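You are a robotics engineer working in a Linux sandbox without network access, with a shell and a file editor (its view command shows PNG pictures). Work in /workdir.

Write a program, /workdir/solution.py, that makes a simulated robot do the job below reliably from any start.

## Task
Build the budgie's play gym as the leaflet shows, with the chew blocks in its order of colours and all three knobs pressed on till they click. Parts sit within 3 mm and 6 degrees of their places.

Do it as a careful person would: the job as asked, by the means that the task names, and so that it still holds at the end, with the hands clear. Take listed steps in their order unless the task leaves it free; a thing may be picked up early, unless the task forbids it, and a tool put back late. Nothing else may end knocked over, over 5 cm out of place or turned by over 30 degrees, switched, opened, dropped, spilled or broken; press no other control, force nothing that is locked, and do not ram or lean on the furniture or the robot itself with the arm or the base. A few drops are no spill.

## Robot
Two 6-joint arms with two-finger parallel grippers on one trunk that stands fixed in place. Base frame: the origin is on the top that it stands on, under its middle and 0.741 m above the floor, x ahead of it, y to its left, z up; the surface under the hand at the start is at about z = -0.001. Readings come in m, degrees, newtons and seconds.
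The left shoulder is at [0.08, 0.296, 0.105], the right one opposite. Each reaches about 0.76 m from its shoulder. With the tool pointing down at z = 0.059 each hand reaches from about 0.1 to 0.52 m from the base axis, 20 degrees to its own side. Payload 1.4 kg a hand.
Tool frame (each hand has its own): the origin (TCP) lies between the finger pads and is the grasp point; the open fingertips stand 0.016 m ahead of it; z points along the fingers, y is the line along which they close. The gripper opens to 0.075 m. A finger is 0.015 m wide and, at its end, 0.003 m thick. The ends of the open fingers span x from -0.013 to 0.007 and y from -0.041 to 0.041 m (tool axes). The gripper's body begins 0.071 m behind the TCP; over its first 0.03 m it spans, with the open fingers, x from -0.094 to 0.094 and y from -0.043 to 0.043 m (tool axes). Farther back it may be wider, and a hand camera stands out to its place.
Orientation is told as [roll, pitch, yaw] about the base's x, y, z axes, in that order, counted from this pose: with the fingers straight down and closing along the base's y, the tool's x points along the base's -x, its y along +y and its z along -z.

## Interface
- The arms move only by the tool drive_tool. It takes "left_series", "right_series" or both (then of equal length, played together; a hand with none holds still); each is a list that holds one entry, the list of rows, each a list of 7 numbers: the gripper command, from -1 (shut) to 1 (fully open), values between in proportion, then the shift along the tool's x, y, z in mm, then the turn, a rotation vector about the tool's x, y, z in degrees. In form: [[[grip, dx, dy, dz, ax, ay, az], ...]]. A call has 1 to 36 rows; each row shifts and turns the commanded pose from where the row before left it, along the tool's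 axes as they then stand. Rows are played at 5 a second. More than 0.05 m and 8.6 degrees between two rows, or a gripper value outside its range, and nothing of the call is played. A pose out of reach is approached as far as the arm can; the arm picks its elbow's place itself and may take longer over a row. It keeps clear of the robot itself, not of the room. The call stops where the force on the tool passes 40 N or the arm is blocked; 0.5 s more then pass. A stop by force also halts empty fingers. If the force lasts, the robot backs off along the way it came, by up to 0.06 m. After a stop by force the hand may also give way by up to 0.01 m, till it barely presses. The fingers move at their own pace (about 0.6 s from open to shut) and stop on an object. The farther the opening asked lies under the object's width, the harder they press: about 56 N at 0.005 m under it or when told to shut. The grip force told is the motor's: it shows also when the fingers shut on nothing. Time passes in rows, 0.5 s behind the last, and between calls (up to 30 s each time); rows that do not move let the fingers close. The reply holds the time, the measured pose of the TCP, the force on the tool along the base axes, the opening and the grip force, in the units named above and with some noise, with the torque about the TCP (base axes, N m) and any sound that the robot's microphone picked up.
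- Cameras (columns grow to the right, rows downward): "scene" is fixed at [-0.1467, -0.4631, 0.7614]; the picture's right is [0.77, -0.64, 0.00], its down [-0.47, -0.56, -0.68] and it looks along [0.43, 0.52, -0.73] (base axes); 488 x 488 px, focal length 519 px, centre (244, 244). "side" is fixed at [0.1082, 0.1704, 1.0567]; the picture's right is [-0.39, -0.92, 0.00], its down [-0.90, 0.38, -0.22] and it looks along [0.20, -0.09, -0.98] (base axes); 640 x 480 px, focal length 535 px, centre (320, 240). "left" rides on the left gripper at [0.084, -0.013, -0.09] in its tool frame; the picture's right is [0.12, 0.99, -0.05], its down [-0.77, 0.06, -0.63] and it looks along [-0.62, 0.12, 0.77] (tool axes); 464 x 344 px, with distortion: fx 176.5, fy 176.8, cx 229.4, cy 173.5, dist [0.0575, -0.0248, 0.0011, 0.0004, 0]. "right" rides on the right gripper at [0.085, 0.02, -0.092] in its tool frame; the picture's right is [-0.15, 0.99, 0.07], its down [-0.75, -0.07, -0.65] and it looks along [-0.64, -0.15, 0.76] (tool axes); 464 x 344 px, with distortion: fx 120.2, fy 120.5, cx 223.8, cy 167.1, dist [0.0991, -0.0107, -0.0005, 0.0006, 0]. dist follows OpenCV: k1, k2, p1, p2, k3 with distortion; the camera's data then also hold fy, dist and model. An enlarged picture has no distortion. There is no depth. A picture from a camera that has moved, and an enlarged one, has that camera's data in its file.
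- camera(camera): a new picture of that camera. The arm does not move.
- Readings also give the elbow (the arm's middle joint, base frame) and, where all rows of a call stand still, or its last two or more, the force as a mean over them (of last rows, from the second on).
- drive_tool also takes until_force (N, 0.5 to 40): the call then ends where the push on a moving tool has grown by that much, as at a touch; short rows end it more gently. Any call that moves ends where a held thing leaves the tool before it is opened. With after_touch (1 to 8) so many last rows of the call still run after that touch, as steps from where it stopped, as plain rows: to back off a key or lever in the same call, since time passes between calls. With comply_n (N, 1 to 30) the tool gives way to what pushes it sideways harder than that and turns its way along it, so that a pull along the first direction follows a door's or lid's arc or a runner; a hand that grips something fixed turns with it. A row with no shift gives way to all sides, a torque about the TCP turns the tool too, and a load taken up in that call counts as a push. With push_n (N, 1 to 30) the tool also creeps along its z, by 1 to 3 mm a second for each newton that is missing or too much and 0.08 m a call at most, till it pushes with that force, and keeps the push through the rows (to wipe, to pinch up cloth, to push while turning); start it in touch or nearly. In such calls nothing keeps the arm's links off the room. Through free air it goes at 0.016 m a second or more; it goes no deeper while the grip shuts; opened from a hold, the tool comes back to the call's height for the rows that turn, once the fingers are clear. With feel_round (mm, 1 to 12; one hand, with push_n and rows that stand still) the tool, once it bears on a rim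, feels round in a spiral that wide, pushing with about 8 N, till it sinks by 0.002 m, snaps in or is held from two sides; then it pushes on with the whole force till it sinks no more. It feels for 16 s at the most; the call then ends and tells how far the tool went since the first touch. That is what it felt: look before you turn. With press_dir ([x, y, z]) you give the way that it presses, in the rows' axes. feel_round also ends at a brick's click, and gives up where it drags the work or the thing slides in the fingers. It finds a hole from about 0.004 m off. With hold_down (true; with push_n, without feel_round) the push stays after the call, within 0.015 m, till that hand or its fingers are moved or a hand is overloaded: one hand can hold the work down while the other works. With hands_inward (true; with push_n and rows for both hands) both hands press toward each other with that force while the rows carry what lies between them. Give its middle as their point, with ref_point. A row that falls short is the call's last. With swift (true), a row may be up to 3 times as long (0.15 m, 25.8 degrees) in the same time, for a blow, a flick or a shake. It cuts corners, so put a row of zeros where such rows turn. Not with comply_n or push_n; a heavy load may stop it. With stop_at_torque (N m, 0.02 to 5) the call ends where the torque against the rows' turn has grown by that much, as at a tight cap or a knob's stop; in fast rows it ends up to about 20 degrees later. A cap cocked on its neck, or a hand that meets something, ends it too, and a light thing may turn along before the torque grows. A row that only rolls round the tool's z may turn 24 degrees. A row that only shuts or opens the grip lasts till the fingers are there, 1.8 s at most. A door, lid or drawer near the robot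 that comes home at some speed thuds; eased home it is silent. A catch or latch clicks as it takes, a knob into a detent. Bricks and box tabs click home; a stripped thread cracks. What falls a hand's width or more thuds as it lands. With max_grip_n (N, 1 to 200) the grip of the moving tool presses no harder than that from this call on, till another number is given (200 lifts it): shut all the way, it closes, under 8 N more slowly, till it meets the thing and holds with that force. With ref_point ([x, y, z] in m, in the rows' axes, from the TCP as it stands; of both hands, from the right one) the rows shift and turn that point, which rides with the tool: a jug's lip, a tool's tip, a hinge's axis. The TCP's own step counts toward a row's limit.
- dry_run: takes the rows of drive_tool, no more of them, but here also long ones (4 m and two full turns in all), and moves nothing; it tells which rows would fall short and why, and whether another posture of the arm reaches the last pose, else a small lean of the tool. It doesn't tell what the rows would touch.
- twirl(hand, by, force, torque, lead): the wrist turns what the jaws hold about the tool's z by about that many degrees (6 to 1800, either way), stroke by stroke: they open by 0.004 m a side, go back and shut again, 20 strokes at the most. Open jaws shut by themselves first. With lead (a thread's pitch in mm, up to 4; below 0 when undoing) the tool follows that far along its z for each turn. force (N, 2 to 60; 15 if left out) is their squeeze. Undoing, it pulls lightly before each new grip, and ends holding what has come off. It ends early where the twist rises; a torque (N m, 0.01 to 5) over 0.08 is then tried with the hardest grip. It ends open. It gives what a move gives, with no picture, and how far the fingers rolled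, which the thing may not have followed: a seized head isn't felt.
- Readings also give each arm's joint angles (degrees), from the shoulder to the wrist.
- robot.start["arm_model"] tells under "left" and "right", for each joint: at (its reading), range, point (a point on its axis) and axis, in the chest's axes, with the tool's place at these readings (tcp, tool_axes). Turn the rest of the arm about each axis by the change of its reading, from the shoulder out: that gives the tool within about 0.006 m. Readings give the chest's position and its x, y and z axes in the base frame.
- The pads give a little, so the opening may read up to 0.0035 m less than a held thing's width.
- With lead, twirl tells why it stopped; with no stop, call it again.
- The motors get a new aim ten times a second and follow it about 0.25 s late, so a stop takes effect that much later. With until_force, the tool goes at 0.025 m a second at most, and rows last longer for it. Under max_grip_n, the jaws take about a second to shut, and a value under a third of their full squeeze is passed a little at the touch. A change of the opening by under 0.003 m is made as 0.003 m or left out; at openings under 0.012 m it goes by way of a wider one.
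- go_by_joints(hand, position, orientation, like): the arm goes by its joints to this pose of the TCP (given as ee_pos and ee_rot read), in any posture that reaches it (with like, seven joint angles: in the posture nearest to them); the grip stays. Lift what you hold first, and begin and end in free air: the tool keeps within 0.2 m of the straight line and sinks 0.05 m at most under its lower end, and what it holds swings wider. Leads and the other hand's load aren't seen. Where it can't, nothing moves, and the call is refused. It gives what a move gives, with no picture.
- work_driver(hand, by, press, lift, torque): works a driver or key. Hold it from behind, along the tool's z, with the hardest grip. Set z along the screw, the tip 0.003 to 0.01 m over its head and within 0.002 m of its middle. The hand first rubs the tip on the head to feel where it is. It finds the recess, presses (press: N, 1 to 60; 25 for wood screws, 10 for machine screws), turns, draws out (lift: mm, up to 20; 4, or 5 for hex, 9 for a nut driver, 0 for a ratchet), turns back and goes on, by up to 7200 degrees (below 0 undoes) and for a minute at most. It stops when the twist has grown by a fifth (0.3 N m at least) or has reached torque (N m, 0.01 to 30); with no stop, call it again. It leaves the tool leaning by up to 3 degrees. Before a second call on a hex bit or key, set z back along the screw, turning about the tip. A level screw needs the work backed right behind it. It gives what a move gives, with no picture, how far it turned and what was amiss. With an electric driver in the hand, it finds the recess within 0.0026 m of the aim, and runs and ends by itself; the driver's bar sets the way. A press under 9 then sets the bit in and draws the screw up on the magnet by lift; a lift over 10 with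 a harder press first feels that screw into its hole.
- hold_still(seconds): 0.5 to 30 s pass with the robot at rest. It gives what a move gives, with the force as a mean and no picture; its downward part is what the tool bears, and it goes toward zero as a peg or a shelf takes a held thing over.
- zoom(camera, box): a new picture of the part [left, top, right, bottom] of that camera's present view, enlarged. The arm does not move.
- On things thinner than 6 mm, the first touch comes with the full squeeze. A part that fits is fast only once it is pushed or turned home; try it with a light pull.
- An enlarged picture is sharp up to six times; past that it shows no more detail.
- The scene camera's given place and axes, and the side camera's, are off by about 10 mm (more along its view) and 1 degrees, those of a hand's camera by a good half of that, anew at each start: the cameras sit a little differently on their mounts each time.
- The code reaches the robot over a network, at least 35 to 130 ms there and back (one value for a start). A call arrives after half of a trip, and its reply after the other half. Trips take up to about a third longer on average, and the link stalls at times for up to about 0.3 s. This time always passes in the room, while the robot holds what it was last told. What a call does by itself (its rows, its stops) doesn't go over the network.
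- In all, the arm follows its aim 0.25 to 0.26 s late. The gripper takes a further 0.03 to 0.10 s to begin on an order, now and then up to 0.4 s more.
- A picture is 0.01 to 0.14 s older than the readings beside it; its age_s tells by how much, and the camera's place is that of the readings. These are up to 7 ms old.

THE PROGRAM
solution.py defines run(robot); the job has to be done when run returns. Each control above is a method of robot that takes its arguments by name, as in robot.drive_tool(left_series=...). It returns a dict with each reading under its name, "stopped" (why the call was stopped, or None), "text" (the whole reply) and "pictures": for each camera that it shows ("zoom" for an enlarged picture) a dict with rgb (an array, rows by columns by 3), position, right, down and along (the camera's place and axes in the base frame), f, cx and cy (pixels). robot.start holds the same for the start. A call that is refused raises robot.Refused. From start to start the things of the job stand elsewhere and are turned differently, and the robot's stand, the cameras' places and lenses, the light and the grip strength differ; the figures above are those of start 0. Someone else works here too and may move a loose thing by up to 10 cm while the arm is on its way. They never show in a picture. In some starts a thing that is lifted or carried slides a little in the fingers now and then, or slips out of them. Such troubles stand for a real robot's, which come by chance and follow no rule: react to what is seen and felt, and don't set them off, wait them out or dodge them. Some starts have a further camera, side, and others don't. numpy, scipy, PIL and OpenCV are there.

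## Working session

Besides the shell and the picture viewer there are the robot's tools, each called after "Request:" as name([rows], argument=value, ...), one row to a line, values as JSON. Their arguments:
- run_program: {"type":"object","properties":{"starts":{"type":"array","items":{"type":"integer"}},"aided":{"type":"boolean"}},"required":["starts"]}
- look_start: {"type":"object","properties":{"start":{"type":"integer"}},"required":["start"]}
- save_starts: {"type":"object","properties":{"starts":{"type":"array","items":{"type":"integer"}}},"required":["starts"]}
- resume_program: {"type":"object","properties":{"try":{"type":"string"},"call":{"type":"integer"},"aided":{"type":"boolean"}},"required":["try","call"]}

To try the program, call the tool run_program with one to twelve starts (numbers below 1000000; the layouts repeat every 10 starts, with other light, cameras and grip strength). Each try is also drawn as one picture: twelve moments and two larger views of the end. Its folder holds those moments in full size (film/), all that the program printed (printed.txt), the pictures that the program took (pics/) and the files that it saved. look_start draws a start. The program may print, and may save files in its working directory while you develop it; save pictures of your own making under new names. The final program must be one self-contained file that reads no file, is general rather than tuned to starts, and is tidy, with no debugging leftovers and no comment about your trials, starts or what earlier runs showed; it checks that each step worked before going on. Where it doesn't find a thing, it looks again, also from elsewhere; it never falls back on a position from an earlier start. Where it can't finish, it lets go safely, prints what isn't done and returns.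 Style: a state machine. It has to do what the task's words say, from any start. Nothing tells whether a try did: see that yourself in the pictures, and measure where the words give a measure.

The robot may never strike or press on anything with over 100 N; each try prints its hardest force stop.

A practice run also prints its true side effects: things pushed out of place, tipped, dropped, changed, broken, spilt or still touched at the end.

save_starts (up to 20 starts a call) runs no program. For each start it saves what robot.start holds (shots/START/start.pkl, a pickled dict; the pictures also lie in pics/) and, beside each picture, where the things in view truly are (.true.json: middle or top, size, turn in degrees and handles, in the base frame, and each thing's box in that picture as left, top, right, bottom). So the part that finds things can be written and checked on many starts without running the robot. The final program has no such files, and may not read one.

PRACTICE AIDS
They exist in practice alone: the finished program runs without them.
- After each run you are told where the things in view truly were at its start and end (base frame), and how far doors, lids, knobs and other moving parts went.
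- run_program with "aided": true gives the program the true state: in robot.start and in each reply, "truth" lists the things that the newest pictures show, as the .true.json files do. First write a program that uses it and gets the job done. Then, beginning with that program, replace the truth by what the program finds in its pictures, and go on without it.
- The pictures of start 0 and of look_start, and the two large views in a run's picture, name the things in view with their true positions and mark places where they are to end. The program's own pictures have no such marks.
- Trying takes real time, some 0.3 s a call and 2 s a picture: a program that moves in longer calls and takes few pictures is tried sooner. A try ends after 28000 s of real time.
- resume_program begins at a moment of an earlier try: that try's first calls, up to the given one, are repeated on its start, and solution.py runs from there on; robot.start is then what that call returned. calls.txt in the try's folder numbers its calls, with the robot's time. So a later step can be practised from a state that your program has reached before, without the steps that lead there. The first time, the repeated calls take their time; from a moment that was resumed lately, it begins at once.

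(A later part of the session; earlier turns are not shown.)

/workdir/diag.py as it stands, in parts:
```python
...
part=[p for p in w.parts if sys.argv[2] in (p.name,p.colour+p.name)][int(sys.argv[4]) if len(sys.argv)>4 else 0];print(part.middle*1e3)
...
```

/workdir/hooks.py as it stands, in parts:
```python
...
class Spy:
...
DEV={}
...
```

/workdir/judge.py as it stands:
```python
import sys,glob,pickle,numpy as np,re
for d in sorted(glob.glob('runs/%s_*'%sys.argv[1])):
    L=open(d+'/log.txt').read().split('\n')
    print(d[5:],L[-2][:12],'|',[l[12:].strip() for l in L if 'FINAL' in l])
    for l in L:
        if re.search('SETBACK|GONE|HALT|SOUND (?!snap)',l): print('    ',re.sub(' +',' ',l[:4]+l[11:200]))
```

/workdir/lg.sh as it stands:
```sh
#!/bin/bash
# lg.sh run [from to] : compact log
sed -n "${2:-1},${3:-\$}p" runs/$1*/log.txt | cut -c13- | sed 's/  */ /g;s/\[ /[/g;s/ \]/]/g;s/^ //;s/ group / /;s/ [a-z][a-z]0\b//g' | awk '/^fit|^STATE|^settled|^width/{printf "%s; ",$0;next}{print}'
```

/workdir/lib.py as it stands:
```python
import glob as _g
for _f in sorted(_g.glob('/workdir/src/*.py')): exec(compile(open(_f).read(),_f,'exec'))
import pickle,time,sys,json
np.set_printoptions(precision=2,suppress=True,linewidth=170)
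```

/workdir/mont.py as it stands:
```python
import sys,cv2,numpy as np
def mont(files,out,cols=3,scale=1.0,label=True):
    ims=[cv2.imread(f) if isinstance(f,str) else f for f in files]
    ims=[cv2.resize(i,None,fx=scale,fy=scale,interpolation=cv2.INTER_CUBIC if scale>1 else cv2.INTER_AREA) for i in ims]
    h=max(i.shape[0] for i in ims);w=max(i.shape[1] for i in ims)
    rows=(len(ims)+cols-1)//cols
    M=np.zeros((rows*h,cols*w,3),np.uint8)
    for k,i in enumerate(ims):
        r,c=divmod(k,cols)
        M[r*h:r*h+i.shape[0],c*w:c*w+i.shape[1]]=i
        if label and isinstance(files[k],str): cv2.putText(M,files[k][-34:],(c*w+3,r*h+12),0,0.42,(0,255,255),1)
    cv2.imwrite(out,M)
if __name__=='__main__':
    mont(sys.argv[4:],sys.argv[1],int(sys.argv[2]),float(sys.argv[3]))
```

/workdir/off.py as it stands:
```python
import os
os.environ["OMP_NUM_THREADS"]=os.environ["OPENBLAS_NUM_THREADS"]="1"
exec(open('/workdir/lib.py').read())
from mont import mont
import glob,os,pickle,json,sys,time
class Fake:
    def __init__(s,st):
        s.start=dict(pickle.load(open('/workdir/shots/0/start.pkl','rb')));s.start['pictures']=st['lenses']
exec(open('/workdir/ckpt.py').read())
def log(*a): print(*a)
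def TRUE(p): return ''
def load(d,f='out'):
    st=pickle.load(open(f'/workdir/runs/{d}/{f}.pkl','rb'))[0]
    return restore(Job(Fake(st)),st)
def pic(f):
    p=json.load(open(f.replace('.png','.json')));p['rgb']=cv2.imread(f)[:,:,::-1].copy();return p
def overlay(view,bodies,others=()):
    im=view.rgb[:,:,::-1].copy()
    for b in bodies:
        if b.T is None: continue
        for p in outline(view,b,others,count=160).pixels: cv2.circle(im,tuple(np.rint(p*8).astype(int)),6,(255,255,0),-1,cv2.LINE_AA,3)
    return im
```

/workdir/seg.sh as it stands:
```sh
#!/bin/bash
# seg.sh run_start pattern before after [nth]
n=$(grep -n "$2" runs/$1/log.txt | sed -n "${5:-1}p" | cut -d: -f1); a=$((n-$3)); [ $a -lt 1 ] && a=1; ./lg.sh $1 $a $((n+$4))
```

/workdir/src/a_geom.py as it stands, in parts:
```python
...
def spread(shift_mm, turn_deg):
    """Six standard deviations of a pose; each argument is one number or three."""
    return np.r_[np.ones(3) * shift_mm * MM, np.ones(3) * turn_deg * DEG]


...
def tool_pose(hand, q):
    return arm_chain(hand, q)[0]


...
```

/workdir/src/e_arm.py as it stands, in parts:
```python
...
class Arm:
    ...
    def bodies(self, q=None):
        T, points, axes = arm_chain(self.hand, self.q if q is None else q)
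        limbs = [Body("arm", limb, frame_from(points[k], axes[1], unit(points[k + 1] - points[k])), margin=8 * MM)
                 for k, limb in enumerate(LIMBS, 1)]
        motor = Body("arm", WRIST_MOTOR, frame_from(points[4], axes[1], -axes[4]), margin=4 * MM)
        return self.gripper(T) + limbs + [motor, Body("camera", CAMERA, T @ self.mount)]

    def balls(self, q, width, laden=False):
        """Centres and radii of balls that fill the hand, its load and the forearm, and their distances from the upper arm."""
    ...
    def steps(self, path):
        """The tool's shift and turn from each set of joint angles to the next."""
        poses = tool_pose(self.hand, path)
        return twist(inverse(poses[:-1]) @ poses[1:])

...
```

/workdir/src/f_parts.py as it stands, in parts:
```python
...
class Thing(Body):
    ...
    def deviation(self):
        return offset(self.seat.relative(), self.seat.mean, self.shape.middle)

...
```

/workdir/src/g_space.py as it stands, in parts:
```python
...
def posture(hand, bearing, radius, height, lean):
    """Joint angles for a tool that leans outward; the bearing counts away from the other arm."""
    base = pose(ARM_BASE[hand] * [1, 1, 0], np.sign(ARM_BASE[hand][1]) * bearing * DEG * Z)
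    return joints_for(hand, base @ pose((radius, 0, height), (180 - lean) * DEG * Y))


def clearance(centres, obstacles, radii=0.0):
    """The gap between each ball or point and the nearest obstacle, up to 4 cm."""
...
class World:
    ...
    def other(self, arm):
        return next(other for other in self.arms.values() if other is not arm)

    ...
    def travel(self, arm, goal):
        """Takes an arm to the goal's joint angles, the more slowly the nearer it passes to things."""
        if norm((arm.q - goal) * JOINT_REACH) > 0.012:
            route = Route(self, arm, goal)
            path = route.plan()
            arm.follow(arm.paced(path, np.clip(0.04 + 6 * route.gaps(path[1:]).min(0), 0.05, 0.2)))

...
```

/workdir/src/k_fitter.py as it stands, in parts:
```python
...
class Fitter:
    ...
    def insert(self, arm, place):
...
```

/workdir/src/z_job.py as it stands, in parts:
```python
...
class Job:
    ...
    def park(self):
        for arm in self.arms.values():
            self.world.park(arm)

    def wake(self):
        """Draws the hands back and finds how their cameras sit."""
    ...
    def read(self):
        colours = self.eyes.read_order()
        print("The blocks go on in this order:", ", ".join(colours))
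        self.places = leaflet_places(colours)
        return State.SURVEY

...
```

View /workdir/v/a.png

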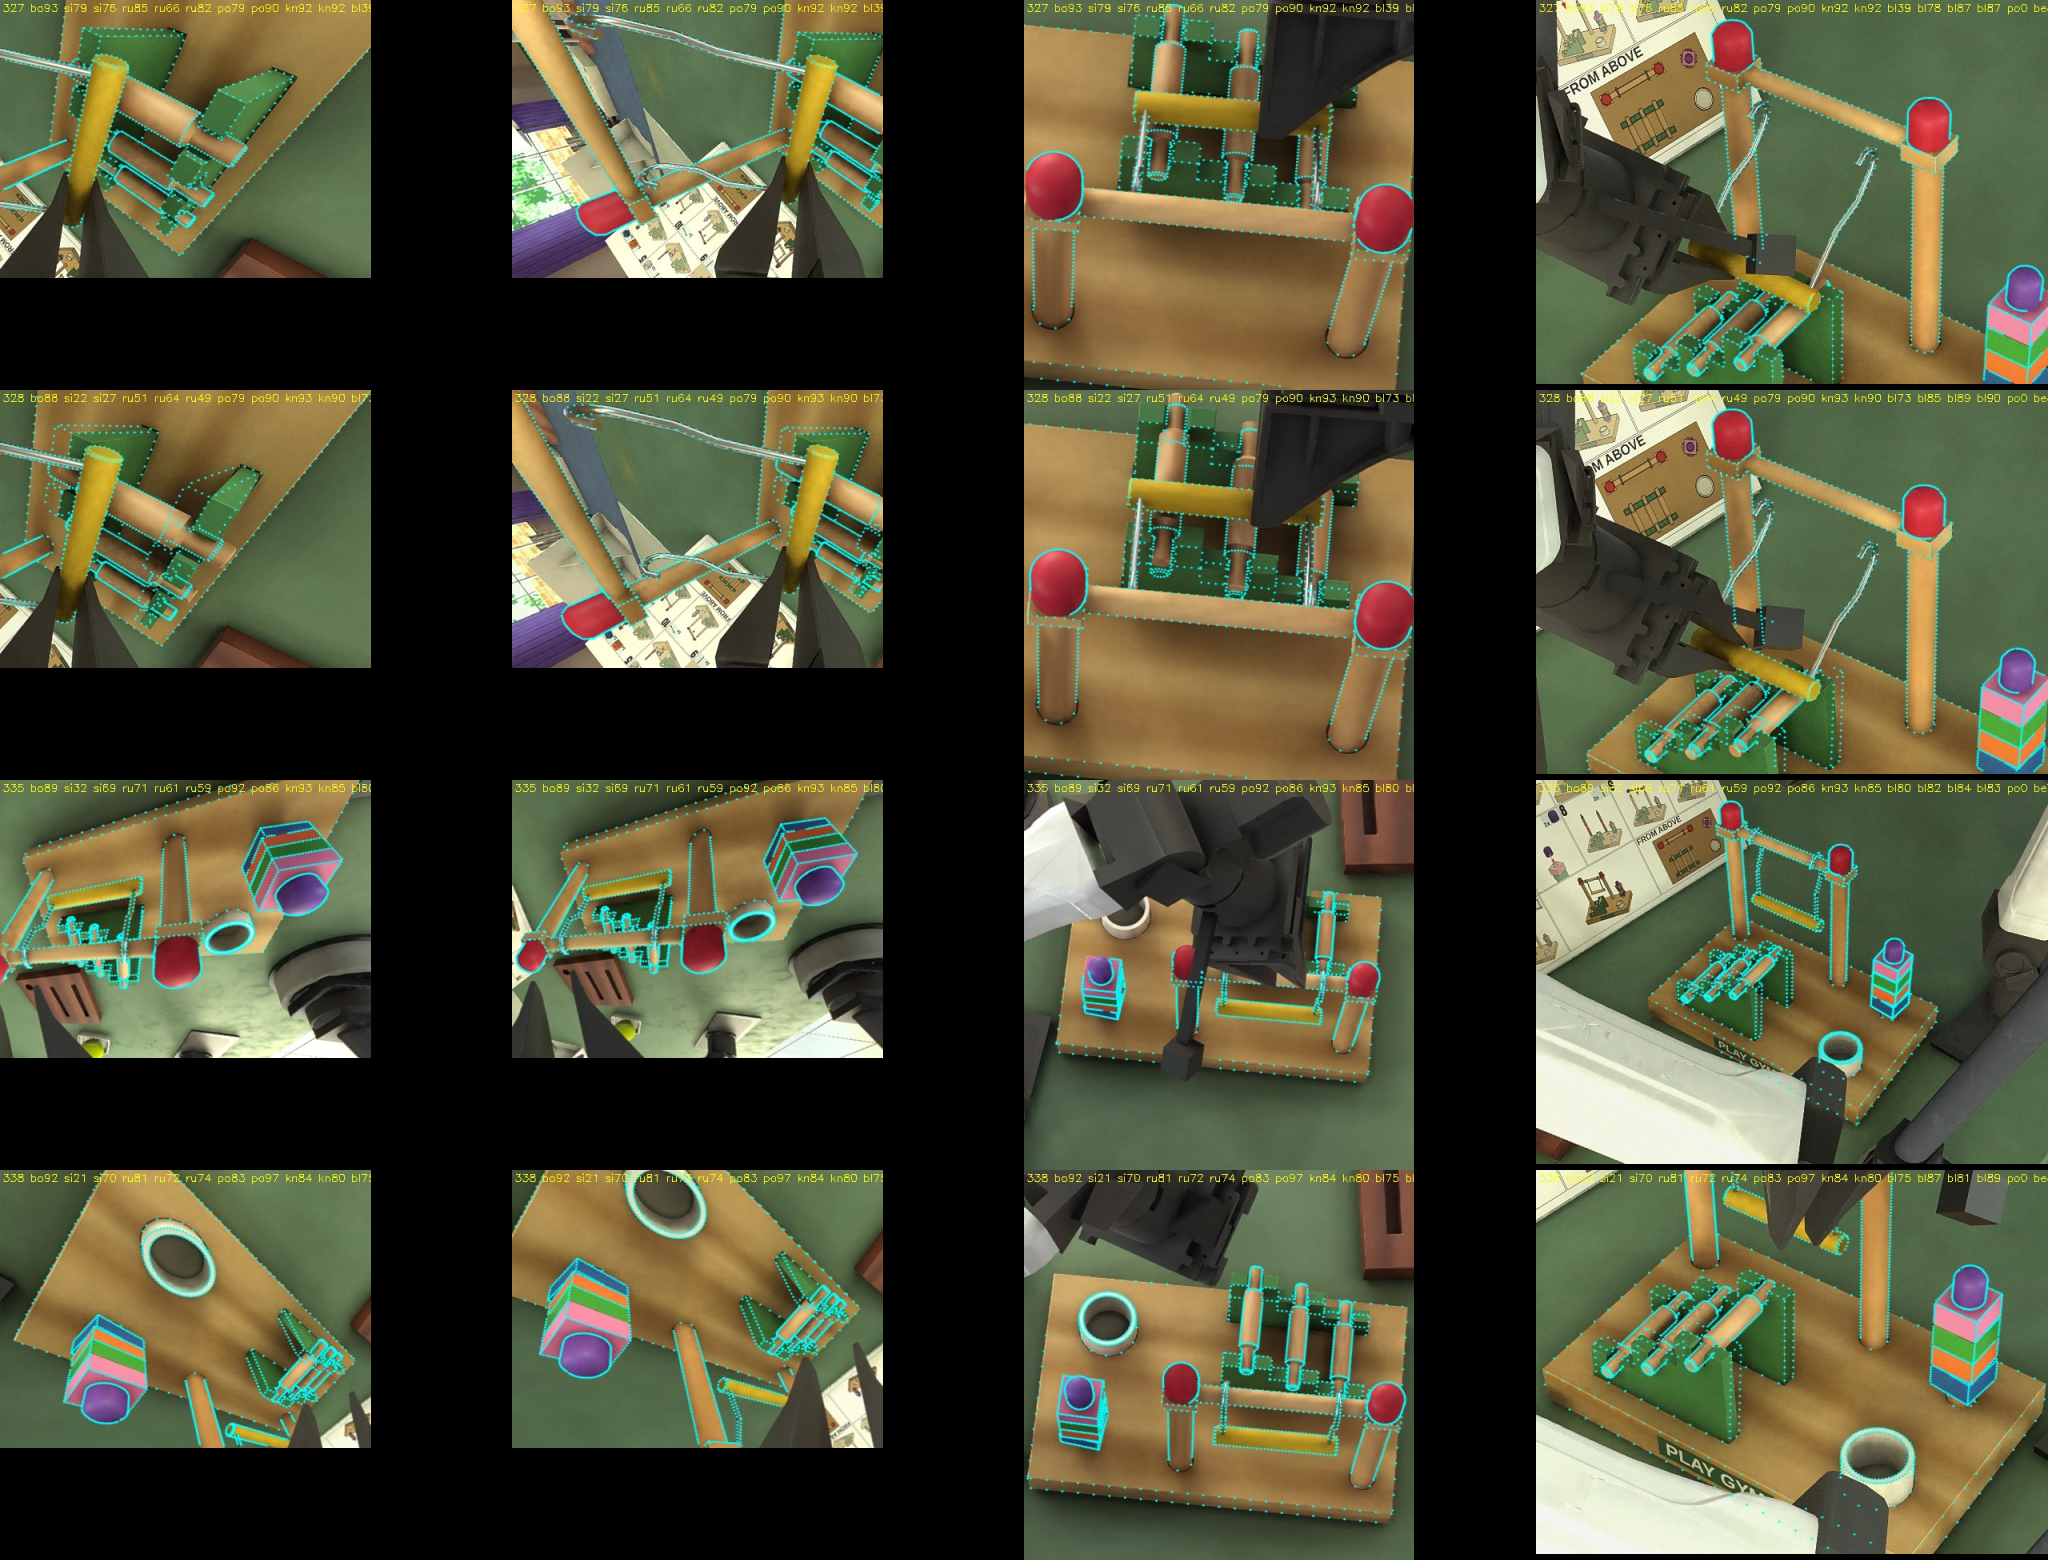

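```bash
cd /workdir && grep -n "PLACE\|sits\|SETBACK\|FINAL" runs/031_start154/log.txt | cut -c1-170 | sed -n 14,60p; tail -30 runs/031_start154/printed.txt | cut -c1-200
```

```text
292: 365  418.9   sits 0.92 [ 0.16 -0.39  0.36  0.11  0.41 -0.  ] T[ 0. -1. -0.] 0
294: 365  418.9 PLACE block left 1.0 
331: 413  465.1   sits 0.91 [-0.68 -0.27  0.19 -0.45 -0.37 -0.28] T[-0. -1. -0.] 0
333: 413  465.1 PLACE block left 2.4 
362: 449  495.6   sits 0.93 [ 0.18 -0.04  0.47 -0.02 -0.2   0.27] T[-0. -0. -0.] 0
364: 449  495.6 PLACE block right 2.5 
408: 499  542.4   sits 0.88 [-0.39 -0.13  0.02 -0.43  0.14 -0.33] T[ 0. -1. -0.] 0
410: 499  542.4 PLACE block right 2.6 
435: 528  573.8   sits 0.92 [-0.25 -0.08  0.56 -0.54 -0.28 -0.23] T[-0. -0. -1.] 0
437: 528  573.8 PLACE purple knob left 2.9 
491: 597  644.1   sits 0.91 [ 0.15 -0.23  0.6  -0.33 -0.06 -0.05] 
493: 597  644.1 PLACE swing post left 1.9 
533: 656  689.2   sits 0.84 [-0.34  0.2   0.1  -0.08 -0.16  0.  ] T[ 0. -0. -0.] 0
535: 656  689.2 PLACE swing post left 2.0 
574: 713  733.1   sits 0.87 [-0.09  0.02  0.09 -0.   -0.01  0.01] T[-0. -0. -0.] 0
576: 713  733.1 PLACE beam left 9.8 stopover
591: 728  759.0 PLACE beam left 4.1 
622: 771  796.1   sits 0.91 [-0.21  0.51  0.15  0.59  0.19  0.05] T[-1. -1. -0.] 0
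624: 771  796.1 PLACE red knob left 3.1 
638: 784  814.4 SETBACK the board is not where it was
649: 808  852.8 SETBACK the board is not where it was
660: 834  883.8 SETBACK the board is not where it was
672: 860  914.6 SETBACK the board is not where it was
683: 885  945.9 SETBACK the board is not where it was
694: 910  985.7 SETBACK the board is not where it was
705: 935 1018.6 SETBACK the board is not where it was
717: 962 1057.2 SETBACK the board is not where it was
728: 988 1097.7 SETBACK the board is not where it was
The blocks go on in this order: blue, orange, green, pink
FIT: the board is not where it was
FIT: the board is not where it was
FIT: the board is not where it was
FIT: the board is not where it was
FIT: the board is not where it was
FIT: the board is not where it was
FIT: the board is not where it was
FIT: the board is not where it was
FIT: the board is not where it was
Not done: red knob, red knob, swing
```

```bash
cd /workdir && ./seg.sh 031_start158 "sits badly" 14 22; python3 judge.py 031 | grep FINAL | cut -c1-330
```

```text
fit 278 bo94 si86 si75 ru42 ru71 ru75 po82 po82 bl87 bl87 bl86 bl87 cu92 kn95; sits 0.82 [-0.01 0.28 0.08 -0.09 0.06 -0.] T[-1. -1. -0.] 0
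STATE CHOOSE ck719; PLACE beam left 5.2 
STATE PICK ; fit 279 loose be89; moved [-4.24 2.69 0.74 -0.11 0.36 0.51]
fit 280 loose be90; moved [1.05 0.39 -0.38 0.02 0.17 -0.04]
settled [1.87 1.69 -2.48 0.12 0.38 0.16]; width 10.2 of 11.6; fit 281 hold be85; hold [-0.93 -0.26 1.28 -0.86 -0.2 -0.14]
STATE FIT ; SETBACK the beam sits badly in the fingers
STATE RECOVER ; STATE SURVEY ; STATE FIT ; SETBACK the beam sits badly in the fingers
STATE RECOVER ; STATE SET_DOWN ; fit 282 hold be82; hold [-0.01 0.03 0.12 0.07 0.03 0.01]
STATE CHOOSE ck743; PLACE beam left 6.4 
STATE PICK ; fit 283 loose be87; moved [1.32 -2.53 1.01 0.15 0.22 -0.14]
fit 284 loose be83; moved [-2.85 -0.4 -1. 0.17 0.11 -0.3]
settled [-1.43 0.88 -2.79 0.06 -0.43 -0.09]; width 10.2 of 11.6; fit 285 hold be83; hold [1.6 0.26 1.26 1.76 0.58 0.02]
STATE FIT ; SETBACK the beam sits badly in the fingers
STATE RECOVER ; 031_start150 1120 1091.6  | ['FINAL side 0.5/0 side 0.2/0 rung 1.1/0 rung 1.0/0 rung 0.8/0 post 0.6/0 cup 0.5/0 lock 0.6/0 lock 0.4/0 lock 0.5/2 lock 0.4/0 knob 0.7/1 post 0.2/0 post 0.3/0 beam 0.3/0 knob 0.1/0 knob 0.1/0 wing 1.4/0']
031_start152  886  990.2  | ['FINAL side 0.0/0 side 0.0/0 rung 0.0/0 rung 0.0/0 rung 0.0/0 post 0.4/0 cup 0.5/0 lock 0.3/2 lock 0.5/0 lock 0.2/1 lock 0.4/1 knob 0.5/1 post 0.1/0 post 0.4/0 beam 0.3/0 knob 0.0/0 knob 0.1/0 wing 2.4/2']
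031_start153 1214 1201.3  | ['FINAL side 0.4/0 side 0.2/0 rung 1.1/0 rung 0.3/0 rung 1.9/0 post 0.5/0 cup 0.5/0 lock 2.2/2 lock 0.3/1 lock 0.6/0 lock 0.3/1 knob 0.8/0 post 0.3/0 post 0.4/0 beam 0.6/0 knob 0.0/0 knob 0.1/0 wing 4.3/1']
```

```bash
cd /workdir && cat > t5.py <<'E'
from off import *
for n in (150,152,153,154,155,158,159):
    d='031_start%d'%n
    cks=sorted(int(os.path.basename(f)[2:-4]) for f in glob.glob('runs/%s/ck*.pkl'%d))
    for c in cks[8:]:
        st,tr,_=pickle.load(open('runs/%s/ck%d.pkl'%(d,c),'rb'))
        job=load(d,'ck%d'%c)
        pl=[p for p in job.places if p.part]
        if not any(p.name=='block' for p in pl): continue
        b=[t for t in tr if t['name']=='play gym board']
        ty={t['name'].split()[0]:(t['yaw']-b[0]['yaw']+45)%90-45 for t in tr if 'block' in t['name']} if b else {}
        if pl[-1].name in('block','purple knob','swing') or c==cks[-1]:
            print(n,c,pl[-1].name,[ '%.0f/%s'%(p.part.deviation[5]/DEG,'%.0f'%ty[p.colour] if p.colour in ty else '-') for p in pl if p.name=='block'])
E
python3 t5.py; cat diag.py
```

```text
150 574 block ['0/1']
150 658 block ['0/0', '0/0']
150 701 block ['1/1', '0/1', '-2/-1']
150 745 block ['0/1', '0/0', '-2/-2', '0/0']
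150 783 purple knob ['0/1', '0/0', '-2/-2', '0/1']
150 1099 swing ['-0/1', '-0/0', '-2/-2', '-0/1']
152 449 block ['0/-1']
152 488 block ['-1/-1', '1/0']
152 522 block ['-2/-2', '-1/-1', '-1/-2']
152 550 block ['-2/-2', '-0/-1', '-1/-2', '-0/-1']
152 613 purple knob ['-1/-2', '-0/-1', '-1/-2', '0/-1']
152 869 swing ['-2/-2', '-0/-1', '-1/-2', '0/-1']
153 533 block ['-0/-1']
153 578 block ['-0/0', '-0/0']
153 610 block ['2/1', '1/1', '-0/0']
153 646 block ['2/2', '2/1', '0/0', '-0/-1']
153 701 purple knob ['2/1', '1/1', '0/0', '-0/-1']
153 1192 swing ['1/1', '2/1', '-2/0', '-0/-1']
154 413 block ['-0/0']
154 449 block ['-1/-1', '0/0']
154 499 block ['1/0', '1/2', '-0/0']
154 528 block ['-10/-11', '-9/-10', '-10/-11', '-0/0']
154 597 purple knob ['-9/-10', '-8/-8', '-9/-9', '1/1']
154 771 beam ['-8/-10', '-7/-8', '-8/-9', '2/1']
155 457 block ['-0/0']
155 485 block ['-0/0', '0/1']
155 510 block ['-1/0', '0/1', '0/1']
155 541 block ['-1/0', '1/1', '-2/1', '-1/1']
155 594 purple knob ['-1/0', '-1/1', '-1/0', '-0/0']
155 870 red knob ['-2/0', '0/1', '0/0', '0/0']
158 438 block ['-0/0']
158 480 block ['-0/0', '0/0']
158 548 block ['-2/-2', '-1/-1', '0/0']
158 589 block ['-3/-3', '-2/-2', '-1/-1', '-0/0']
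158 626 purple knob ['-3/-3', '-2/-2', '-1/-1', '0/0']
158 807 beam ['0/-3', '0/-2', '0/-1', '0/0']
159 519 block ['-4/-4']
159 564 block ['-4/-5', '0/0']
159 594 block ['-6/-6', '-1/-1', '-0/0']
159 638 block ['-6/-6', '-1/-1', '-0/-1', '-1/-1']
159 688 purple knob ['-7/-7', '-2/-2', '-2/-2', '-1/-1']
159 1044 swing ['-6/-7', '-1/-2', '-1/-2', '-1/-1']
159 1097 swing ['-7/-7', '-2/-2', '-1/-2', '-2/-1']
159 1137 swing ['-7/-7', '-2/-2', '-1/-2', '-2/-1']
159 1176 swing ['-7/-7', '-2/-2', '-1/-2', '-2/-1']
159 1217 swing ['-7/-7', '-2/-2', '-1/-2', '-2/-1']
159 1258 swing ['-7/-7', '-2/-2', '-1/-2', '-2/-1']
159 1301 swing ['-7/-7', '-2/-2', '-1/-2', '-2/-1']
159 1342 swing ['-7/-7', '-2/-2', '-1/-2', '-2/-1']
__name__='x';exec(open('plantest.py').read())
job=getjob(sys.argv[1]);w=job.world;arm=job.arms[sys.argv[3]]
part=[p for p in w.parts if sys.argv[2] in (p.name,p.colour+p.name)][int(sys.argv[4]) if len(sys.argv)>4 else 0];print(part.middle*1e3)
rows=[]
for gi,g in enumerate(part.kind.grips):
  for k,S in enumerate(part.kind.symmetries):
    T=part.T@S@g.T
    if T[2,2]>0: continue
    q=joints_for(arm.hand,np.array([T@pose(-.03*Z),T,shifted(T,.03*Z)]));room=arm.room(q).min()/DEG
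    if room<-3: continue
    c,r,ap=arm.balls(q,g.width+PICK_SLACK)
    comp=dict(apart=ap-.012-r,foot=norm(c-ARM_BASE[arm.hand]-.02*Z)-.085-r,pole=norm(c[...,:2])-np.interp(c[...,2],(.12,.15),(.072,.042))-r,table=c[...,2]-r-w.rig.table+.005)
    for b in w.obstacles([part]): comp['B'+b.name]=np.minimum(comp.get('B'+b.name,1),clearance(c,[b],r))
    m={k:v.min() for k,v in comp.items()};o=sorted(m,key=m.get)[:4];wi=np.unravel_index(comp[o[0]].argmin(),c.shape[:2])
    rows.append((m[o[0]],'g%d s%d tilt%.0f room%.0f q%s '%(gi,k,np.arccos(-T[2,2]*.9999)/DEG,room,(q[1]/DEG).round())+' '.join('%s%.0f'%(k,m[k]*1e3) for k in o)+' at %s'%(c[wi]*1e3).round()))
for r in sorted(rows)[::-1][:7]: print(r[1])
```

```bash
cd /workdir && ./lg.sh 031_start154 418 436 | cut -c1-260; ./seg.sh 031_start159 "PLACE block" -20 62 | tail -22 | cut -c1-200
```

```text
fit 179 hold bl92; hold [-0.14 0.13 -0.32 -0.04 0.37 0.07]
STATE FIT ; fit 180 hold bl91; hold [-0.08 -0.03 0.05 0.02 0.11 -0.05]
fit 181 bo93 si62 si69 ru74 ru58 ru53 bl89 bl83 bl91 po83 cu94 bl89; seen [3.43 -2.2 48.81 0.22 0.05 -0.54] T[1. 0. -1.] 0
fit 182 bo89 si60 si66 ru69 ru46 ru70 bl73 bl81 bl92 po89 cu92 bl85; seen [-0.4 0.04 33.09 0.48 -0.39 0.14] T[1. 0. -1.] 1
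miss 0.35
entered [0.34 2.07 -1.97 -0.06 -0.11 0.12]
rocked [-2.27 1.32 -10.48 -1.3 1.02 0.09]
down [-0.63 -0.25 1.28 -0.02 -0.02 -0.23]
pushed [-1.4 -1.17 0. 0.07 -0.07 -0.22]
fit 183 bo68 si56 si77 ru66 ru71 ru61 bl81 bl82 bl80 po54 cu53 bl88; seen [-0.07 -0.72 -0.52 1.1 0.26 0.11] T[-1. 1. 0.] 1
fit 184 bo91 si65 si80 ru65 ru60 ru67 bl71 bl91 bl82 bl92 po75 cu93; sits 0.92 [-0.25 -0.08 0.56 -0.54 -0.28 -0.23] T[-0. -0. -1.] 0
STATE CHOOSE ck528; ./seg.sh: line 3: n--20: arithmetic syntax error in expression (error token is "20")
```

```bash
cd /workdir && n=$(grep -n "PLACE block" runs/031_start159/log.txt | sed -n 2p | cut -d: -f1); ./lg.sh 031_start159 $((n-26)) $n | cut -c1-200; grep -h "HALT" runs/031_start15[579]/log.txt | cut -c1-420 | head -14; cat plantest.py; cat dev_resume.py | head -30
```

```text
fit 192 bo95 si57 si69 ru67 ru62 ru54 po86 cu94 bl86; seen [-0.52 1.02 89.46 2.58 -0.36 -0.12] T[1. 0. -0.] 3
miss 2.41
fit 193 bo94 si54 si71 ru70 ru60 ru59 po90 cu95 bl85; seen [-0.73 0.05 89.02 2.32 -0.34 -0.09] T[0. 0. -1.] 3
miss 1.39
fit 194 bo95 si60 si69 ru59 ru61 ru57 po89 cu94 bl85; seen [0.73 -1.37 89.37 2.27 -0.87 -0.65] T[1. 0. -1.] 3
miss 1.11
fit 195 bo94 si60 si69 ru72 ru61 ru54 po90 cu95 bl86; seen [-0.58 -0.02 88.67 2.36 -0.43 -0.03] T[1. 0. -0.] 3
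miss 1.22
fit 196 bo95 si60 si72 ru65 ru56 ru58 po89 cu93 bl85; seen [0.41 0.12 89.11 2.36 -0.73 -0.11] T[0. -0. -1.] 3
miss 1.58
entered [0.06 2.15 -9.54 -3.9 0.51 0.01]
down [-0.38 1.02 56.05 -3.1 0.54 -0.06]
down [-0.53 2.44 35.41 -1.59 0.54 -0.28]
down [-0.58 1.94 12.88 -0.63 0.46 -0.32]
down [-0.28 1.61 0.91 -0.14 0.31 -0.55]
pushed [-1.2 0.78 0.33 0.09 0.33 -0.26]
fit 197 bo88 si56 si53 ru61 ru53 ru67 po87 cu85 bl76; seen [-1.11 0.72 0.44 -0.33 0.73 -0.48] T[1. 0. -1.] 0
fit 198 bo95 si60 si64 ru56 ru49 ru52 bl94 po86 cu92; sits 0.94 [-0.71 0.71 0.29 0.14 0.49 -3.91] T[-0. 1. -1.] 0
STATE CHOOSE ck519; PLACE block right 3.5 
 366  445.9 HALT ["right hand out of reach, approached as far as the arm can: row 9 (row 9: the arm would meet the robot's body; short by 0.004 m and 1.0 degrees)"] [79.89 30.1  86.62 31.61 -7.59 -9.53] [ 79.54  28.91  87.82  31.41  -6.83 -10.05]
 849  965.2 HALT [] [-14.67  -2.44 124.56  40.05  39.18 -17.21] [-41.18  30.12  55.73  65.99  -9.8  -55.55]
 448  500.4 HALT ["right hand out of reach, approached as far as the arm can: row 3 (row 3: the arm would meet the robot's body; short by 0.009 m and 0.0 degrees)"] [121.84  -6.36 137.54  46.15  13.01 -84.45] [123.83 -10.47 129.39  58.08  11.76 -81.94]
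 458  528.4 HALT ["right hand out of reach, approached as far as the arm can: row 4 (row 4: the arm would meet the robot's body; short by 0.009 m and 0.0 degrees)"] [122.05  -6.39 137.61  46.03  13.3  -84.18] [124.33 -10.22 129.41  58.05  12.26 -81.63]
 468  556.0 HALT ["right hand out of reach, approached as far as the arm can: row 3 (row 3: the arm would meet the robot's body; short by 0.007 m and 0.0 degrees)"] [129.86  -1.75 137.5   45.96  23.94 -75.41] [133.92  -5.42 130.54  57.49  22.61 -70.96]
 478  582.4 HALT ["right hand out of reach, approached as far as the arm can: row 3 (row 3: the arm would meet the robot's body; short by 0.007 m and 0.0 degrees)"] [130.26  -2.03 137.72  45.71  24.04 -75.49] [133.92  -5.73 130.33  57.81  22.43 -71.29]
 488  608.8 HALT ["right hand out of reach, approached as far as the arm can: row 4 (row 4: the arm would meet the robot's body; short by 0.006 m and 0.0 degrees)"] [122.48  -6.85 137.86  45.88  13.56 -84.2 ] [124.73 -11.05 130.5   57.42  12.61 -81.74]
 498  636.7 HALT ["right hand out of reach, approached as far as the arm can: row 3 (row 3: the arm would meet the robot's body; short by 0.005 m and 0.0 degrees)"] [130.23  -2.15 138.1   45.22  24.34 -75.07] [134.16  -6.03 131.34  57.    22.94 -70.78]
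 507  662.6 HALT ["right hand out of reach, approached as far as the arm can: row 4 (row 4: the arm would meet the robot's body; short by 0.009 m and 0.0 degrees)"] [122.65  -6.9  137.99  45.65  12.13 -83.92] [124.96 -11.23 130.33  57.46  13.02 -81.23]
 517  689.3 HALT ["right hand out of reach, approached as far as the arm can: row 6 (row 6: the arm would meet the robot's body; short by 0.01 m and 0.0 degrees)"] [122.67  -6.98 138.07  45.58  13.78 -83.72] [124.71 -11.12 130.53  57.22  12.67 -81.52]
 527  716.6 HALT ["right hand out of reach, approached as far as the arm can: row 6 (row 6: the arm would meet the robot's body; short by 0.01 m and 0.0 degrees)"] [122.31  -7.29 138.41  45.55  13.79 -83.53] [124.55 -11.54 130.84  57.13  13.02 -81.36]
  31   47.0 HALT ['left hand out of reach, approached as far as the arm can: row 16 (row 16: the arm would meet the other arm; short by 0.005 m and 0.0 degrees)'] [-95.15  25.07  60.87  70.71 -21.74 -73.83] [-91.29  19.82  64.06  72.81 -19.14 -69.06]
 868  942.5 HALT ['left hand out of reach, approached as far as the arm can: row 3 (row 3: the arm would meet the other arm; short by 0.009 m and 2.0 degrees)'] [-96.71  25.4   70.24  65.63 -29.19  65.89] [-95.26  19.47  66.14  77.31 -25.81  74.21]
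exec(open('off.py').read())
np.set_printoptions(precision=1,suppress=True,linewidth=170)
def first(d): return sorted(glob.glob('runs/%s/ck*.pkl'%d),key=lambda f:int(f.split('ck')[-1][:-4]))[0].split('/')[-1][:-4]
def getjob(n): return load('016_start'+n) if '_' not in n else load(n,first(n))
def setq(arm,q):
    arm.reading=arm.command=arm.rig.readings(arm.hand,q)
    if arm.held: arm.held.T=arm.T@arm.hold
Arm.follow=lambda s,path,**k:setq(s,path[-1])
_p=Route.plan
RS=[]
def pl_(s):
    t=time.time();p=_p(s);RS.append((s.care,time.time()-t,norm(np.diff(p,axis=0)*JOINT_REACH).sum()/norm((p[0]-p[-1])*JOINT_REACH)));return p
Route.plan=pl_
def sim(n,verbose=True):
    job=getjob(n);w=job.world;P=job.planner;F=job.fitter;out=[]
    def go(arm,q,tag):
        try: w.go(arm,q);return ''
        except Setback: 
            FAIL.append((job,arm,arm.q,q,state(job),arm.held,arm.hold));setq(arm,q);return ' NOWAY-'+tag
    for pl in job.places:
        t=time.process_time()
        cands=[p for p in w.parts if pl.takes(p) and p.base is not w.board];worst=0
        if all(p.T is None for p in cands): part=cands[0];txt='unknown'
        else:
            txt=''
            for hop in range(3):
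                plan=min((P.plan(p,P.berth_in(pl,p),0) for p in cands if p.T is not None),key=lambda p:p.cost);part=plan.part;arm=plan.arm
                tool=part.T@inverse(plan.hold);worst=max(worst,plan.cost)
                txt+='%s %.1f t%.0f'%(arm.hand[0],plan.cost,np.arccos(-.99999*tool[2,2])/DEG)
                if not np.isfinite(plan.cost): break
                arm.width=plan.grip.width+PICK_SLACK;txt+=go(arm,F.vantage(arm,tool),'pick')
                arm.width=plan.grip.width;r=P.rise(part,part.T);arm.held,arm.hold=part,plan.hold;part.base=part.seat=None
                setq(arm,joints_for(arm.hand,shifted(tool,(r-.004)*Z)))
                b=P.berth_in(pl,part) if plan.stopover is None else P.berth_at(part,plan.stopover)
                c=F.costs(arm,b);k=c.argmin();txt+=go(arm,joints_for(arm.hand,b.ways[k,-1]@inverse(plan.hold)),'carry')
                tool=b.ways[k,0]@inverse(plan.hold);arm.held=None;part.T=b.ways[k,0];arm.opening=arm.width=arm.width+RELEASE_SLACK;setq(arm,F.vantage(arm,tool))
                txt+='>%.1f t%.0f'%(c[k],np.arccos(-.99999*tool[2,2])/DEG)+(' way%d'%k if pl.name=='swing' else '')
                if plan.stopover is None: break
                txt+=' VIA '
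        part.T=goal_of(w,pl);part.base=w.board;pl.part=part
        if verbose or worst>6 or 'NOWAY' in txt or 'VIA' in txt: out.append('%s: %s (%.0fs)'%(pl.name.split()[-1] if 'knob' not in pl.name else pl.name[0]+'knob',txt,time.process_time()-t))
    r=np.array(RS);RS.clear();print('==',n,[int((r[:,0]==c).sum()) for c in (1,.45,.12)],r[:,1:].mean(0),r[:,1:].max(0),' | '.join(out),flush=True)
FAIL=[]
if __name__=='__main__':
    for n in sys.argv[1:]: sim(n,False)
exec(open('/workdir/lib.py').read());exec(open('/workdir/hooks.py').read())
def truth_check(arm,place): pass
def run(robot):
    print(os.getcwd(),robot.start.keys(),robot.start.get('pictures',{}).keys())
    st=pickle.load(open('/workdir/runs/016_start133/out.pkl','rb'))[0]
    spy=Spy(robot);spy.start.update(robot.hold_still(seconds=0.5));spy.start['pictures']=st['lenses']
    job=restore(Job(spy),st);w=job.world;P=Planner(w);F=Fitter(Gauge(job.eyes),P)
    places=leaflet_places(job.order)
    for pl in places[:3]:
        plan=min((P.plan(p,P.berth_in(pl,p),0) for p in w.parts if pl.takes(p) and p.base is not w.board),key=lambda p:p.cost)
        log('PLACE',pl.name,plan.arm.hand,plan.cost)
        F.pick(plan);F.insert(plan.arm,pl)
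    print(robot.zoom(camera='scene',box=[0,0,400,400]).get('truth'))
```

```bash
cd /workdir && cat > solution.py <<'E'
exec(open('/workdir/lib.py').read());exec(open('/workdir/hooks.py').read())
def run(robot):
    job=Job(Spy(robot));DEV['job']=job
    job.wake();w=job.world;out=[]
    for hand,sg in (('right',1),('left',-1)):
        arm=job.arms[hand];other=w.other(arm)
        w.travel(arm,posture(hand,-50,0.18,0.22,10))
        q=CHANCE.uniform(np.array([50,-25,50,0,-45,-110])*DEG,np.array([139,45,165,86,45,110])*DEG,(60000,6));q[:,0]*=sg
        T=tool_pose(hand,q);q=q[(T[:,2,3]>0.005)&(T[:,2,3]<0.25)&(T[:,2,2]<-0.6)][:6000]
        obs=[FIXTURES[0],FIXTURES[1 if hand=='right' else 2]]+other.bodies()
        c,r,ap=arm.balls(q,arm.width);g=clearance(c,obs,r).min(1)
        q=q[(g>-0.012)&(g<0.039)&((ap-r).min(1)>0)][:700]
        for k,x in enumerate(q):
            path=np.linspace(arm.command,x,4)
            rows=np.insert(arm.steps(path)/spread(1,1),0,1,1)
            try: rep=robot.dry_run(**{hand+'_series':[rows.tolist()]})
            except robot.Refused as e: rep={'text':'REFUSED '+str(e)}
            if k<4: print(rep)
            out.append((hand,x,other.reading,rep['text']))
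        w.park(arm)
    pickle.dump(out,open('dry.pkl','wb'))
E
```

```text
(no output)
```

Request:
run_program(starts=[157], aided=true)

```text
start 157: the program ran to its end; ended at 130 s after 1424 calls; force stops 0; side effects: none; picture: runs/032_start157/film.png
truly, at the start (base frame, m): play gym board middle [0.344, 0.089, 0.013], turned -103.0 degrees; swing post middle [0.519, 0.313, 0.099], turned -146.0 degrees; swing post middle [0.493, 0.259, 0.099], turned 129.0 degrees; top beam middle [0.203, 0.303, 0.004], turned -84.0 degrees; yellow swing middle [0.388, -0.318, 0.008], turned -64.0 degrees; ladder side middle [0.47, 0.337, 0.052], turned 64.0 degrees; ladder side middle [0.426, 0.359, 0.052], turned 64.0 degrees; ladder rung middle [0.309, -0.102, 0.005], turned -126.0 degrees; ladder rung middle [0.25, -0.14, 0.005], turned -92.0 degrees; ladder rung middle [0.264, -0.192, 0.005], turned -99.0 degrees; chew post middle [0.545, 0.367, 0.062], turned 59.0 degrees; orange chew block middle [0.395, -0.175, 0.007], turned -122.0 degrees; blue chew block middle [0.023, -0.086, 0.007], turned 116.0 degrees; green chew block middle [0.25, -0.244, 0.007], turned 44.0 degrees; pink chew block middle [0.166, 0.01, 0.007], turned 124.0 degrees; treat cup middle [0.146, -0.148, 0.015], turned 8.0 degrees
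truly, at the end (base frame, m): play gym board middle [0.344, 0.089, 0.013], turned -103.0 degrees; swing post middle [0.519, 0.313, 0.099], turned -146.0 degrees; swing post middle [0.493, 0.259, 0.099], turned 129.0 degrees; top beam middle [0.203, 0.303, 0.004], turned -84.0 degrees; yellow swing middle [0.388, -0.318, 0.008], turned -64.0 degrees; ladder side middle [0.47, 0.337, 0.052], turned 64.0 degrees; ladder side middle [0.426, 0.359, 0.052], turned 64.0 degrees; ladder rung middle [0.309, -0.102, 0.005], turned -126.0 degrees; ladder rung middle [0.25, -0.14, 0.005], turned -92.0 degrees; ladder rung middle [0.264, -0.192, 0.005], turned -99.0 degrees; chew post middle [0.545, 0.367, 0.062], turned 59.0 degrees; orange chew block middle [0.395, -0.175, 0.007], turned -122.0 degrees; blue chew block middle [0.023, -0.086, 0.007], turned 116.0 degrees; green chew block middle [0.25, -0.244, 0.007], turned 44.0 degrees; pink chew block middle [0.166, 0.01, 0.007], turned 124.0 degrees; treat cup middle [0.146, -0.148, 0.015], turned 8.0 degrees
4], 'yaw': 8.0, 'tilt': 0, 'foot_top_z': [-0.002, 0.032]}], 'pictures': {}}
{'stopped': None, 'text': 'every row is in reach', 'every row is in reach': '', 'truth': [{'name': 'play gym board', 'centre': [0.344, 0.089, 0.013], 'size': [0.277, 0.168, 0.03], 'yaw': -103.0, 'tilt': 0, 'foot_top_z': [-0.002, 0.028]}, {'name': 'swing post', 'centre': [0.519, 0.313, 0.099], 'size': [0.018, 0.018, 0.19], 'yaw': -146.0, 'tilt': 0, 'foot_top_z': [0.004, 0.194]}, {'name': 'swing post', 'centre': [0.493, 0.259, 0.099], 'size': [0.018, 0.018, 0.19], 'yaw': 129.0, 'tilt': 0, 'foot_top_z': [0.004, 0.194]}, {'name': 'top beam', 'centre': [0.203, 0.303, 0.004], 'size': [0.162, 0.024, 0.012], 'yaw': -84.0, 'tilt': 0, 'foot_top_z': [-0.002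, 0.01]}, {'name': 'yellow swing', 'centre': [0.388, -0.318, 0.008], 'size': [0.089, 0.023, 0.103], 'yaw': -64.0, 'tilt': 86, 'foot_top_z': [-0.007, 0.023]}, {'name': 'ladder side', 'centre': [0.47, 0.337, 0.052], 'size': [0.107, 0.01, 0.083], 'yaw': 64.0, 'tilt': 0, 'foot_top_z': [0.01, 0.093]}, {'name': 'ladder side', 'centre': [0.426, 0.359, 0.052], 'size': [0.107, 0.01, 0.083], 'yaw': 64.0, 'tilt': 0, 'foot_top_z': [0.01, 0.093]}, {'name': 'ladder rung', 'centre': [0.309, -0.102, 0.005], 'size': [0.014, 0.014, 0.083], 'yaw': -126.0, 'tilt': 90, 'foot_top_z': [-0.004, 0.015]}, {'name': 'ladder rung', 'centre': [0.25, -0.14, 0.005], 'size': [0.014, 0.014, 0.083], 'yaw': -92.0, 'tilt': 90, 'foot_top_z': [-0.004, 0.015]}, {'name': 'ladder rung', 'centre': [0.264, -0.192, 0.005], 'size': [0.014, 0.014, 0.083], 'yaw': -99.0, 'tilt': 90, 'foot_top_z': [-0.004, 0.015]}, {'name': 'chew post', 'centre': [0.545, 0.367, 0.062], 'size': [0.018, 0.018, 0.115], 'yaw': 59.0, 'tilt': 0, 'foot_top_z': [0.004, 0.12]}, {'name': 'orange chew block', 'centre': [0.395, -0.175, 0.007], 'size': [0.03, 0.03, 0.018], 'yaw': -122.0, 'tilt': 0, 'foot_top_z': [-0.002, 0.016]}, {'name': 'blue chew block', 'centre': [0.023, -0.086, 0.007], 'size': [0.03, 0.03, 0.018], 'yaw': 116.0, 'tilt': 0, 'foot_top_z': [-0.002, 0.016]}, {'name': 'green chew block', 'centre': [0.25, -0.244, 0.007], 'size': [0.03, 0.03, 0.018], 'yaw': 44.0, 'tilt': 0, 'foot_top_z': [-0.002, 0.016]}, {'name': 'pink chew block', 'centre': [0.166, 0.01, 0.007], 'size': [0.03, 0.03, 0.018], 'yaw': 124.0, 'tilt': 0, 'foot_top_z': [-0.002, 0.016]}, {'name': 'treat cup', 'centre': [0.146, -0.148, 0.015], 'size': [0.044, 0.044, 0.034], 'yaw': 8.0, 'tilt': 0, 'foot_top_z': [-0.002, 0.032]}], 'pictures': {}}
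```

```bash
cd /workdir && cat > t5.py <<'E'
from off import *
import re,collections
D=pickle.load(open('runs/032_start157/dry.pkl','rb'))
c=collections.Counter((h,re.sub(r'[-\d.]+ (m|deg)','N',t)[:130]) for h,q,o,t in D)
for k,v in c.most_common(14): print(v,k)
print([t for h,q,o,t in D if 'body' in t][:2])
job=load('031_start157',sorted(glob.glob('runs/031_start157/ck*.pkl'))[0].split('/')[-1][:-4])
for hand in HANDS:
    arm=job.arms[hand];oth=job.world.other(arm)
    E=[(q,o,t) for h,q,o,t in D if h==hand]
    q=np.array([e[0] for e in E]);lab=np.array([0 if 'every row' in e[2] else 1 if 'body' in e[2] else 2 if 'other arm' in e[2] else 3 for e in E])
    c,r,ap=arm.balls(q,0.075)
    gp=clearance(c,[FIXTURES[0]],r).min(1);gf=clearance(c,[FIXTURES[1 if hand=='right' else 2]]+oth.bodies(E[0][1]),r).min(1)
    print(hand,np.bincount(lab))
    for lo in range(-12,40,6):
        m=(gp>=lo*MM)&(gp<(lo+6)*MM)&(gf>0.039);m2=(gf>=lo*MM)&(gf<(lo+6)*MM)&(gp>0.039)
        print(lo,np.bincount(lab[m],minlength=4),np.bincount(lab[m2],minlength=4))
E
python3 t5.py
```

```text
360 ('left', 'every row is in reach')
354 ('right', 'every row is in reach')
155 ('right', "right hand would fall short: row 2, 3 (row 2: the arm would meet the robot's body; short by N and Nrees; another posture of the ar")
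147 ('left', "left hand would fall short: row 2, 3 (row 2: the arm would meet the robot's body; short by N and Nrees; another posture of the arm")
76 ('right', "right hand would fall short: row 3 (row 3: the arm would meet the robot's body; short by N and Nrees; no clear posture reaches the")
71 ('left', "left hand would fall short: row 3 (row 3: the arm would meet the robot's body; short by N and Nrees; no clear posture reaches the ")
48 ('right', "right hand would fall short: row 2, 3 (row 2: the arm would meet the robot's body; short by N and Nrees; no clear posture reaches ")
47 ('right', "right hand would fall short: row 3 (row 3: the arm would meet the robot's body; short by N and Nrees; another posture of the arm r")
47 ('left', "left hand would fall short: row 3 (row 3: the arm would meet the robot's body; short by N and Nrees; another posture of the arm re")
47 ('left', "left hand would fall short: row 2, 3 (row 2: the arm would meet the robot's body; short by N and Nrees; no clear posture reaches t")
9 ('right', 'right hand would fall short: row 3 (row 3: the arm would meet the other arm; short by N and Nrees; no clear posture reaches the la')
7 ('left', 'left hand would fall short: row 3 (row 3: the arm would meet the other arm; short by N and Nrees; no clear posture reaches the las')
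5 ('right', 'right hand would fall short: row 2, 3 (row 2: the arm would meet the other arm; short by N and Nrees; another posture of the arm r')
5 ('left', 'left hand would fall short: row 2, 3 (row 2: the arm would meet the other arm; short by N and Nrees; another posture of the arm re')
["right hand would fall short: row 2, 3 (row 2: the arm would meet the robot's body; short by 0.11 m and 24.0 degrees; another posture of the arm reaches the last pose)", "right hand would fall short: row 3 (row 3: the arm would meet the robot's body; short by 0.021 m and 9.0 degrees; no clear posture reaches the last pose from here; it does with the tool turned by [-10.0, 5.0, -10.0] degrees about the base axes)"]
left [360 312  17  11]
-12 [18 49  3  1] [4 0 1 0]
-6 [27 47  1  1] [6 0 1 0]
0 [35 38  2  4] [5 0 0 0]
6 [33 30  0  1] [5 0 1 0]
12 [31 20  0  1] [5 1 0 0]
18 [37 31  2  0] [4 0 0 0]
24 [47 36  2  1] [9 0 0 0]
30 [34 30  0  1] [7 1 0 0]
36 [16  9  0  1] [5 0 0 0]
right [354 326  16   4]
-12 [13 54  1  1] [2 1 1 0]
-6 [30 46  1  2] [2 2 1 0]
0 [35 39  4  0] [8 1 0 0]
6 [37 31  0  1] [7 2 0 0]
12 [41 30  0  0] [8 0 0 0]
18 [34 31  0  0] [8 0 0 0]
24 [27 30  1  0] [8 0 0 0]
30 [38 23  0  0] [5 0 0 0]
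36 [14 13  0  0] [3 0 0 0]
```

```bash
cd /workdir && cat > t5.py <<'E'
from off import *
import re,collections
D=pickle.load(open('runs/032_start157/dry.pkl','rb'))
job=load('031_start157',sorted(glob.glob('runs/031_start157/ck*.pkl'))[0].split('/')[-1][:-4])
C=[];L=[];S=[];Q=[];TT=[]
for hand in HANDS:
    arm=job.arms[hand]
    E=[(q,o,t) for h,q,o,t in D if h==hand and ('every row' in t or ("short: row 3" in t and 'body' in t))]
    q=np.array([e[0] for e in E]);L+=['body' in e[2] for e in E];S+=[float((re.findall(r'short by ([\d.]+)',e[2])+[0])[0]) for e in E]
    c,r,ap=arm.balls(q,0.075);C.append(c);Q.append(q);TT.append(tool_pose(hand,q))
C=np.vstack(C);L=np.array(L);S=np.array(S);Q=np.vstack(Q);TT=np.vstack(TT)
G=clearance(C,[FIXTURES[0]],r);gp=G.min(1)
for lo in range(-12,42,6):
    m=(gp>=lo*MM)&(gp<(lo+6)*MM);print(lo,np.bincount(L[m],minlength=2))
n=len(HAND_BALLS)
for i in np.flatnonzero(L&(gp>0.012)&(S<0.02))[:30]:
    k=G[i].argmin();print('%.0f short %.0f'%(gp[i]*1e3,S[i]*1e3),k-n if k>=n else (HAND_BALLS[k,:3]*1e3).round(),(C[i,k]*1e3).round(),(Q[i]/DEG).round(),(TT[i,:3,3]*1e3).round())
pickle.dump((C,r,L,S,Q,TT),open('dry2.pkl','wb'))
E
python3 t5.py
```

```text
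-12 [36 70]
-6 [64 40]
0 [76 36]
6 [79 18]
12 [84 14]
18 [80 18]
24 [79 20]
30 [79 13]
36 [137  11]
22 short 19 [-85. -15. -58.] [59. 58. 67.] [-68.  -6. 146.  50.  32. -16.] [ 13. 153.  21.]
29 short 6 0 [ 82. -45.  82.] [-72.  27. 101.  12.  30. -19.] [ 119. -177.   44.]
40 short 10 [ -4. -30. -70.] [ 126. -160.  109.] [ -72.   34.   90.   51.   36. -107.] [  70. -155.   58.]
20 short 16 9 [98. 34. 79.] [-82.  13. 137.  63.  27. -56.] [-31. 167.  21.]
25 short 12 [-85.  15. -58.] [16. 83. 65.] [-110.  -25.  154.   46.  -26.   67.] [115. 131.  30.]
37 short 14 [ -5.  15. -58.] [ 37. -87.  83.] [ 64.  -2. 146.  55. -36.  52.] [  -0. -138.   36.]
22 short 19 9 [ 43. -54. 170.] [ 94. -10. 139.  68.  26.  83.] [  85. -169.   29.]
29 short 4 0 [ 38. -74. 126.] [ 63.  21. 119.  85.   4.  67.] [  96. -166.   43.]
13 short 19 0 [46. 68. 58.] [ 82.  24. 106.   8.   2.  22.] [115. 182.  32.]
37 short 15 9 [ 99. -66.  84.] [ 80.   4. 148.  53.  42. -91.] [ 225. -189.   28.]
33 short 6 0 [ 86. -33. 109.] [ 54.   3. 139.  65. -19. 102.] [  68. -129.   14.]
40 short 10 [ -4. -30. -70.] [134. 196.  97.] [ 82.  32.  92.  29. -21. -87.] [112. 203.  25.]
```

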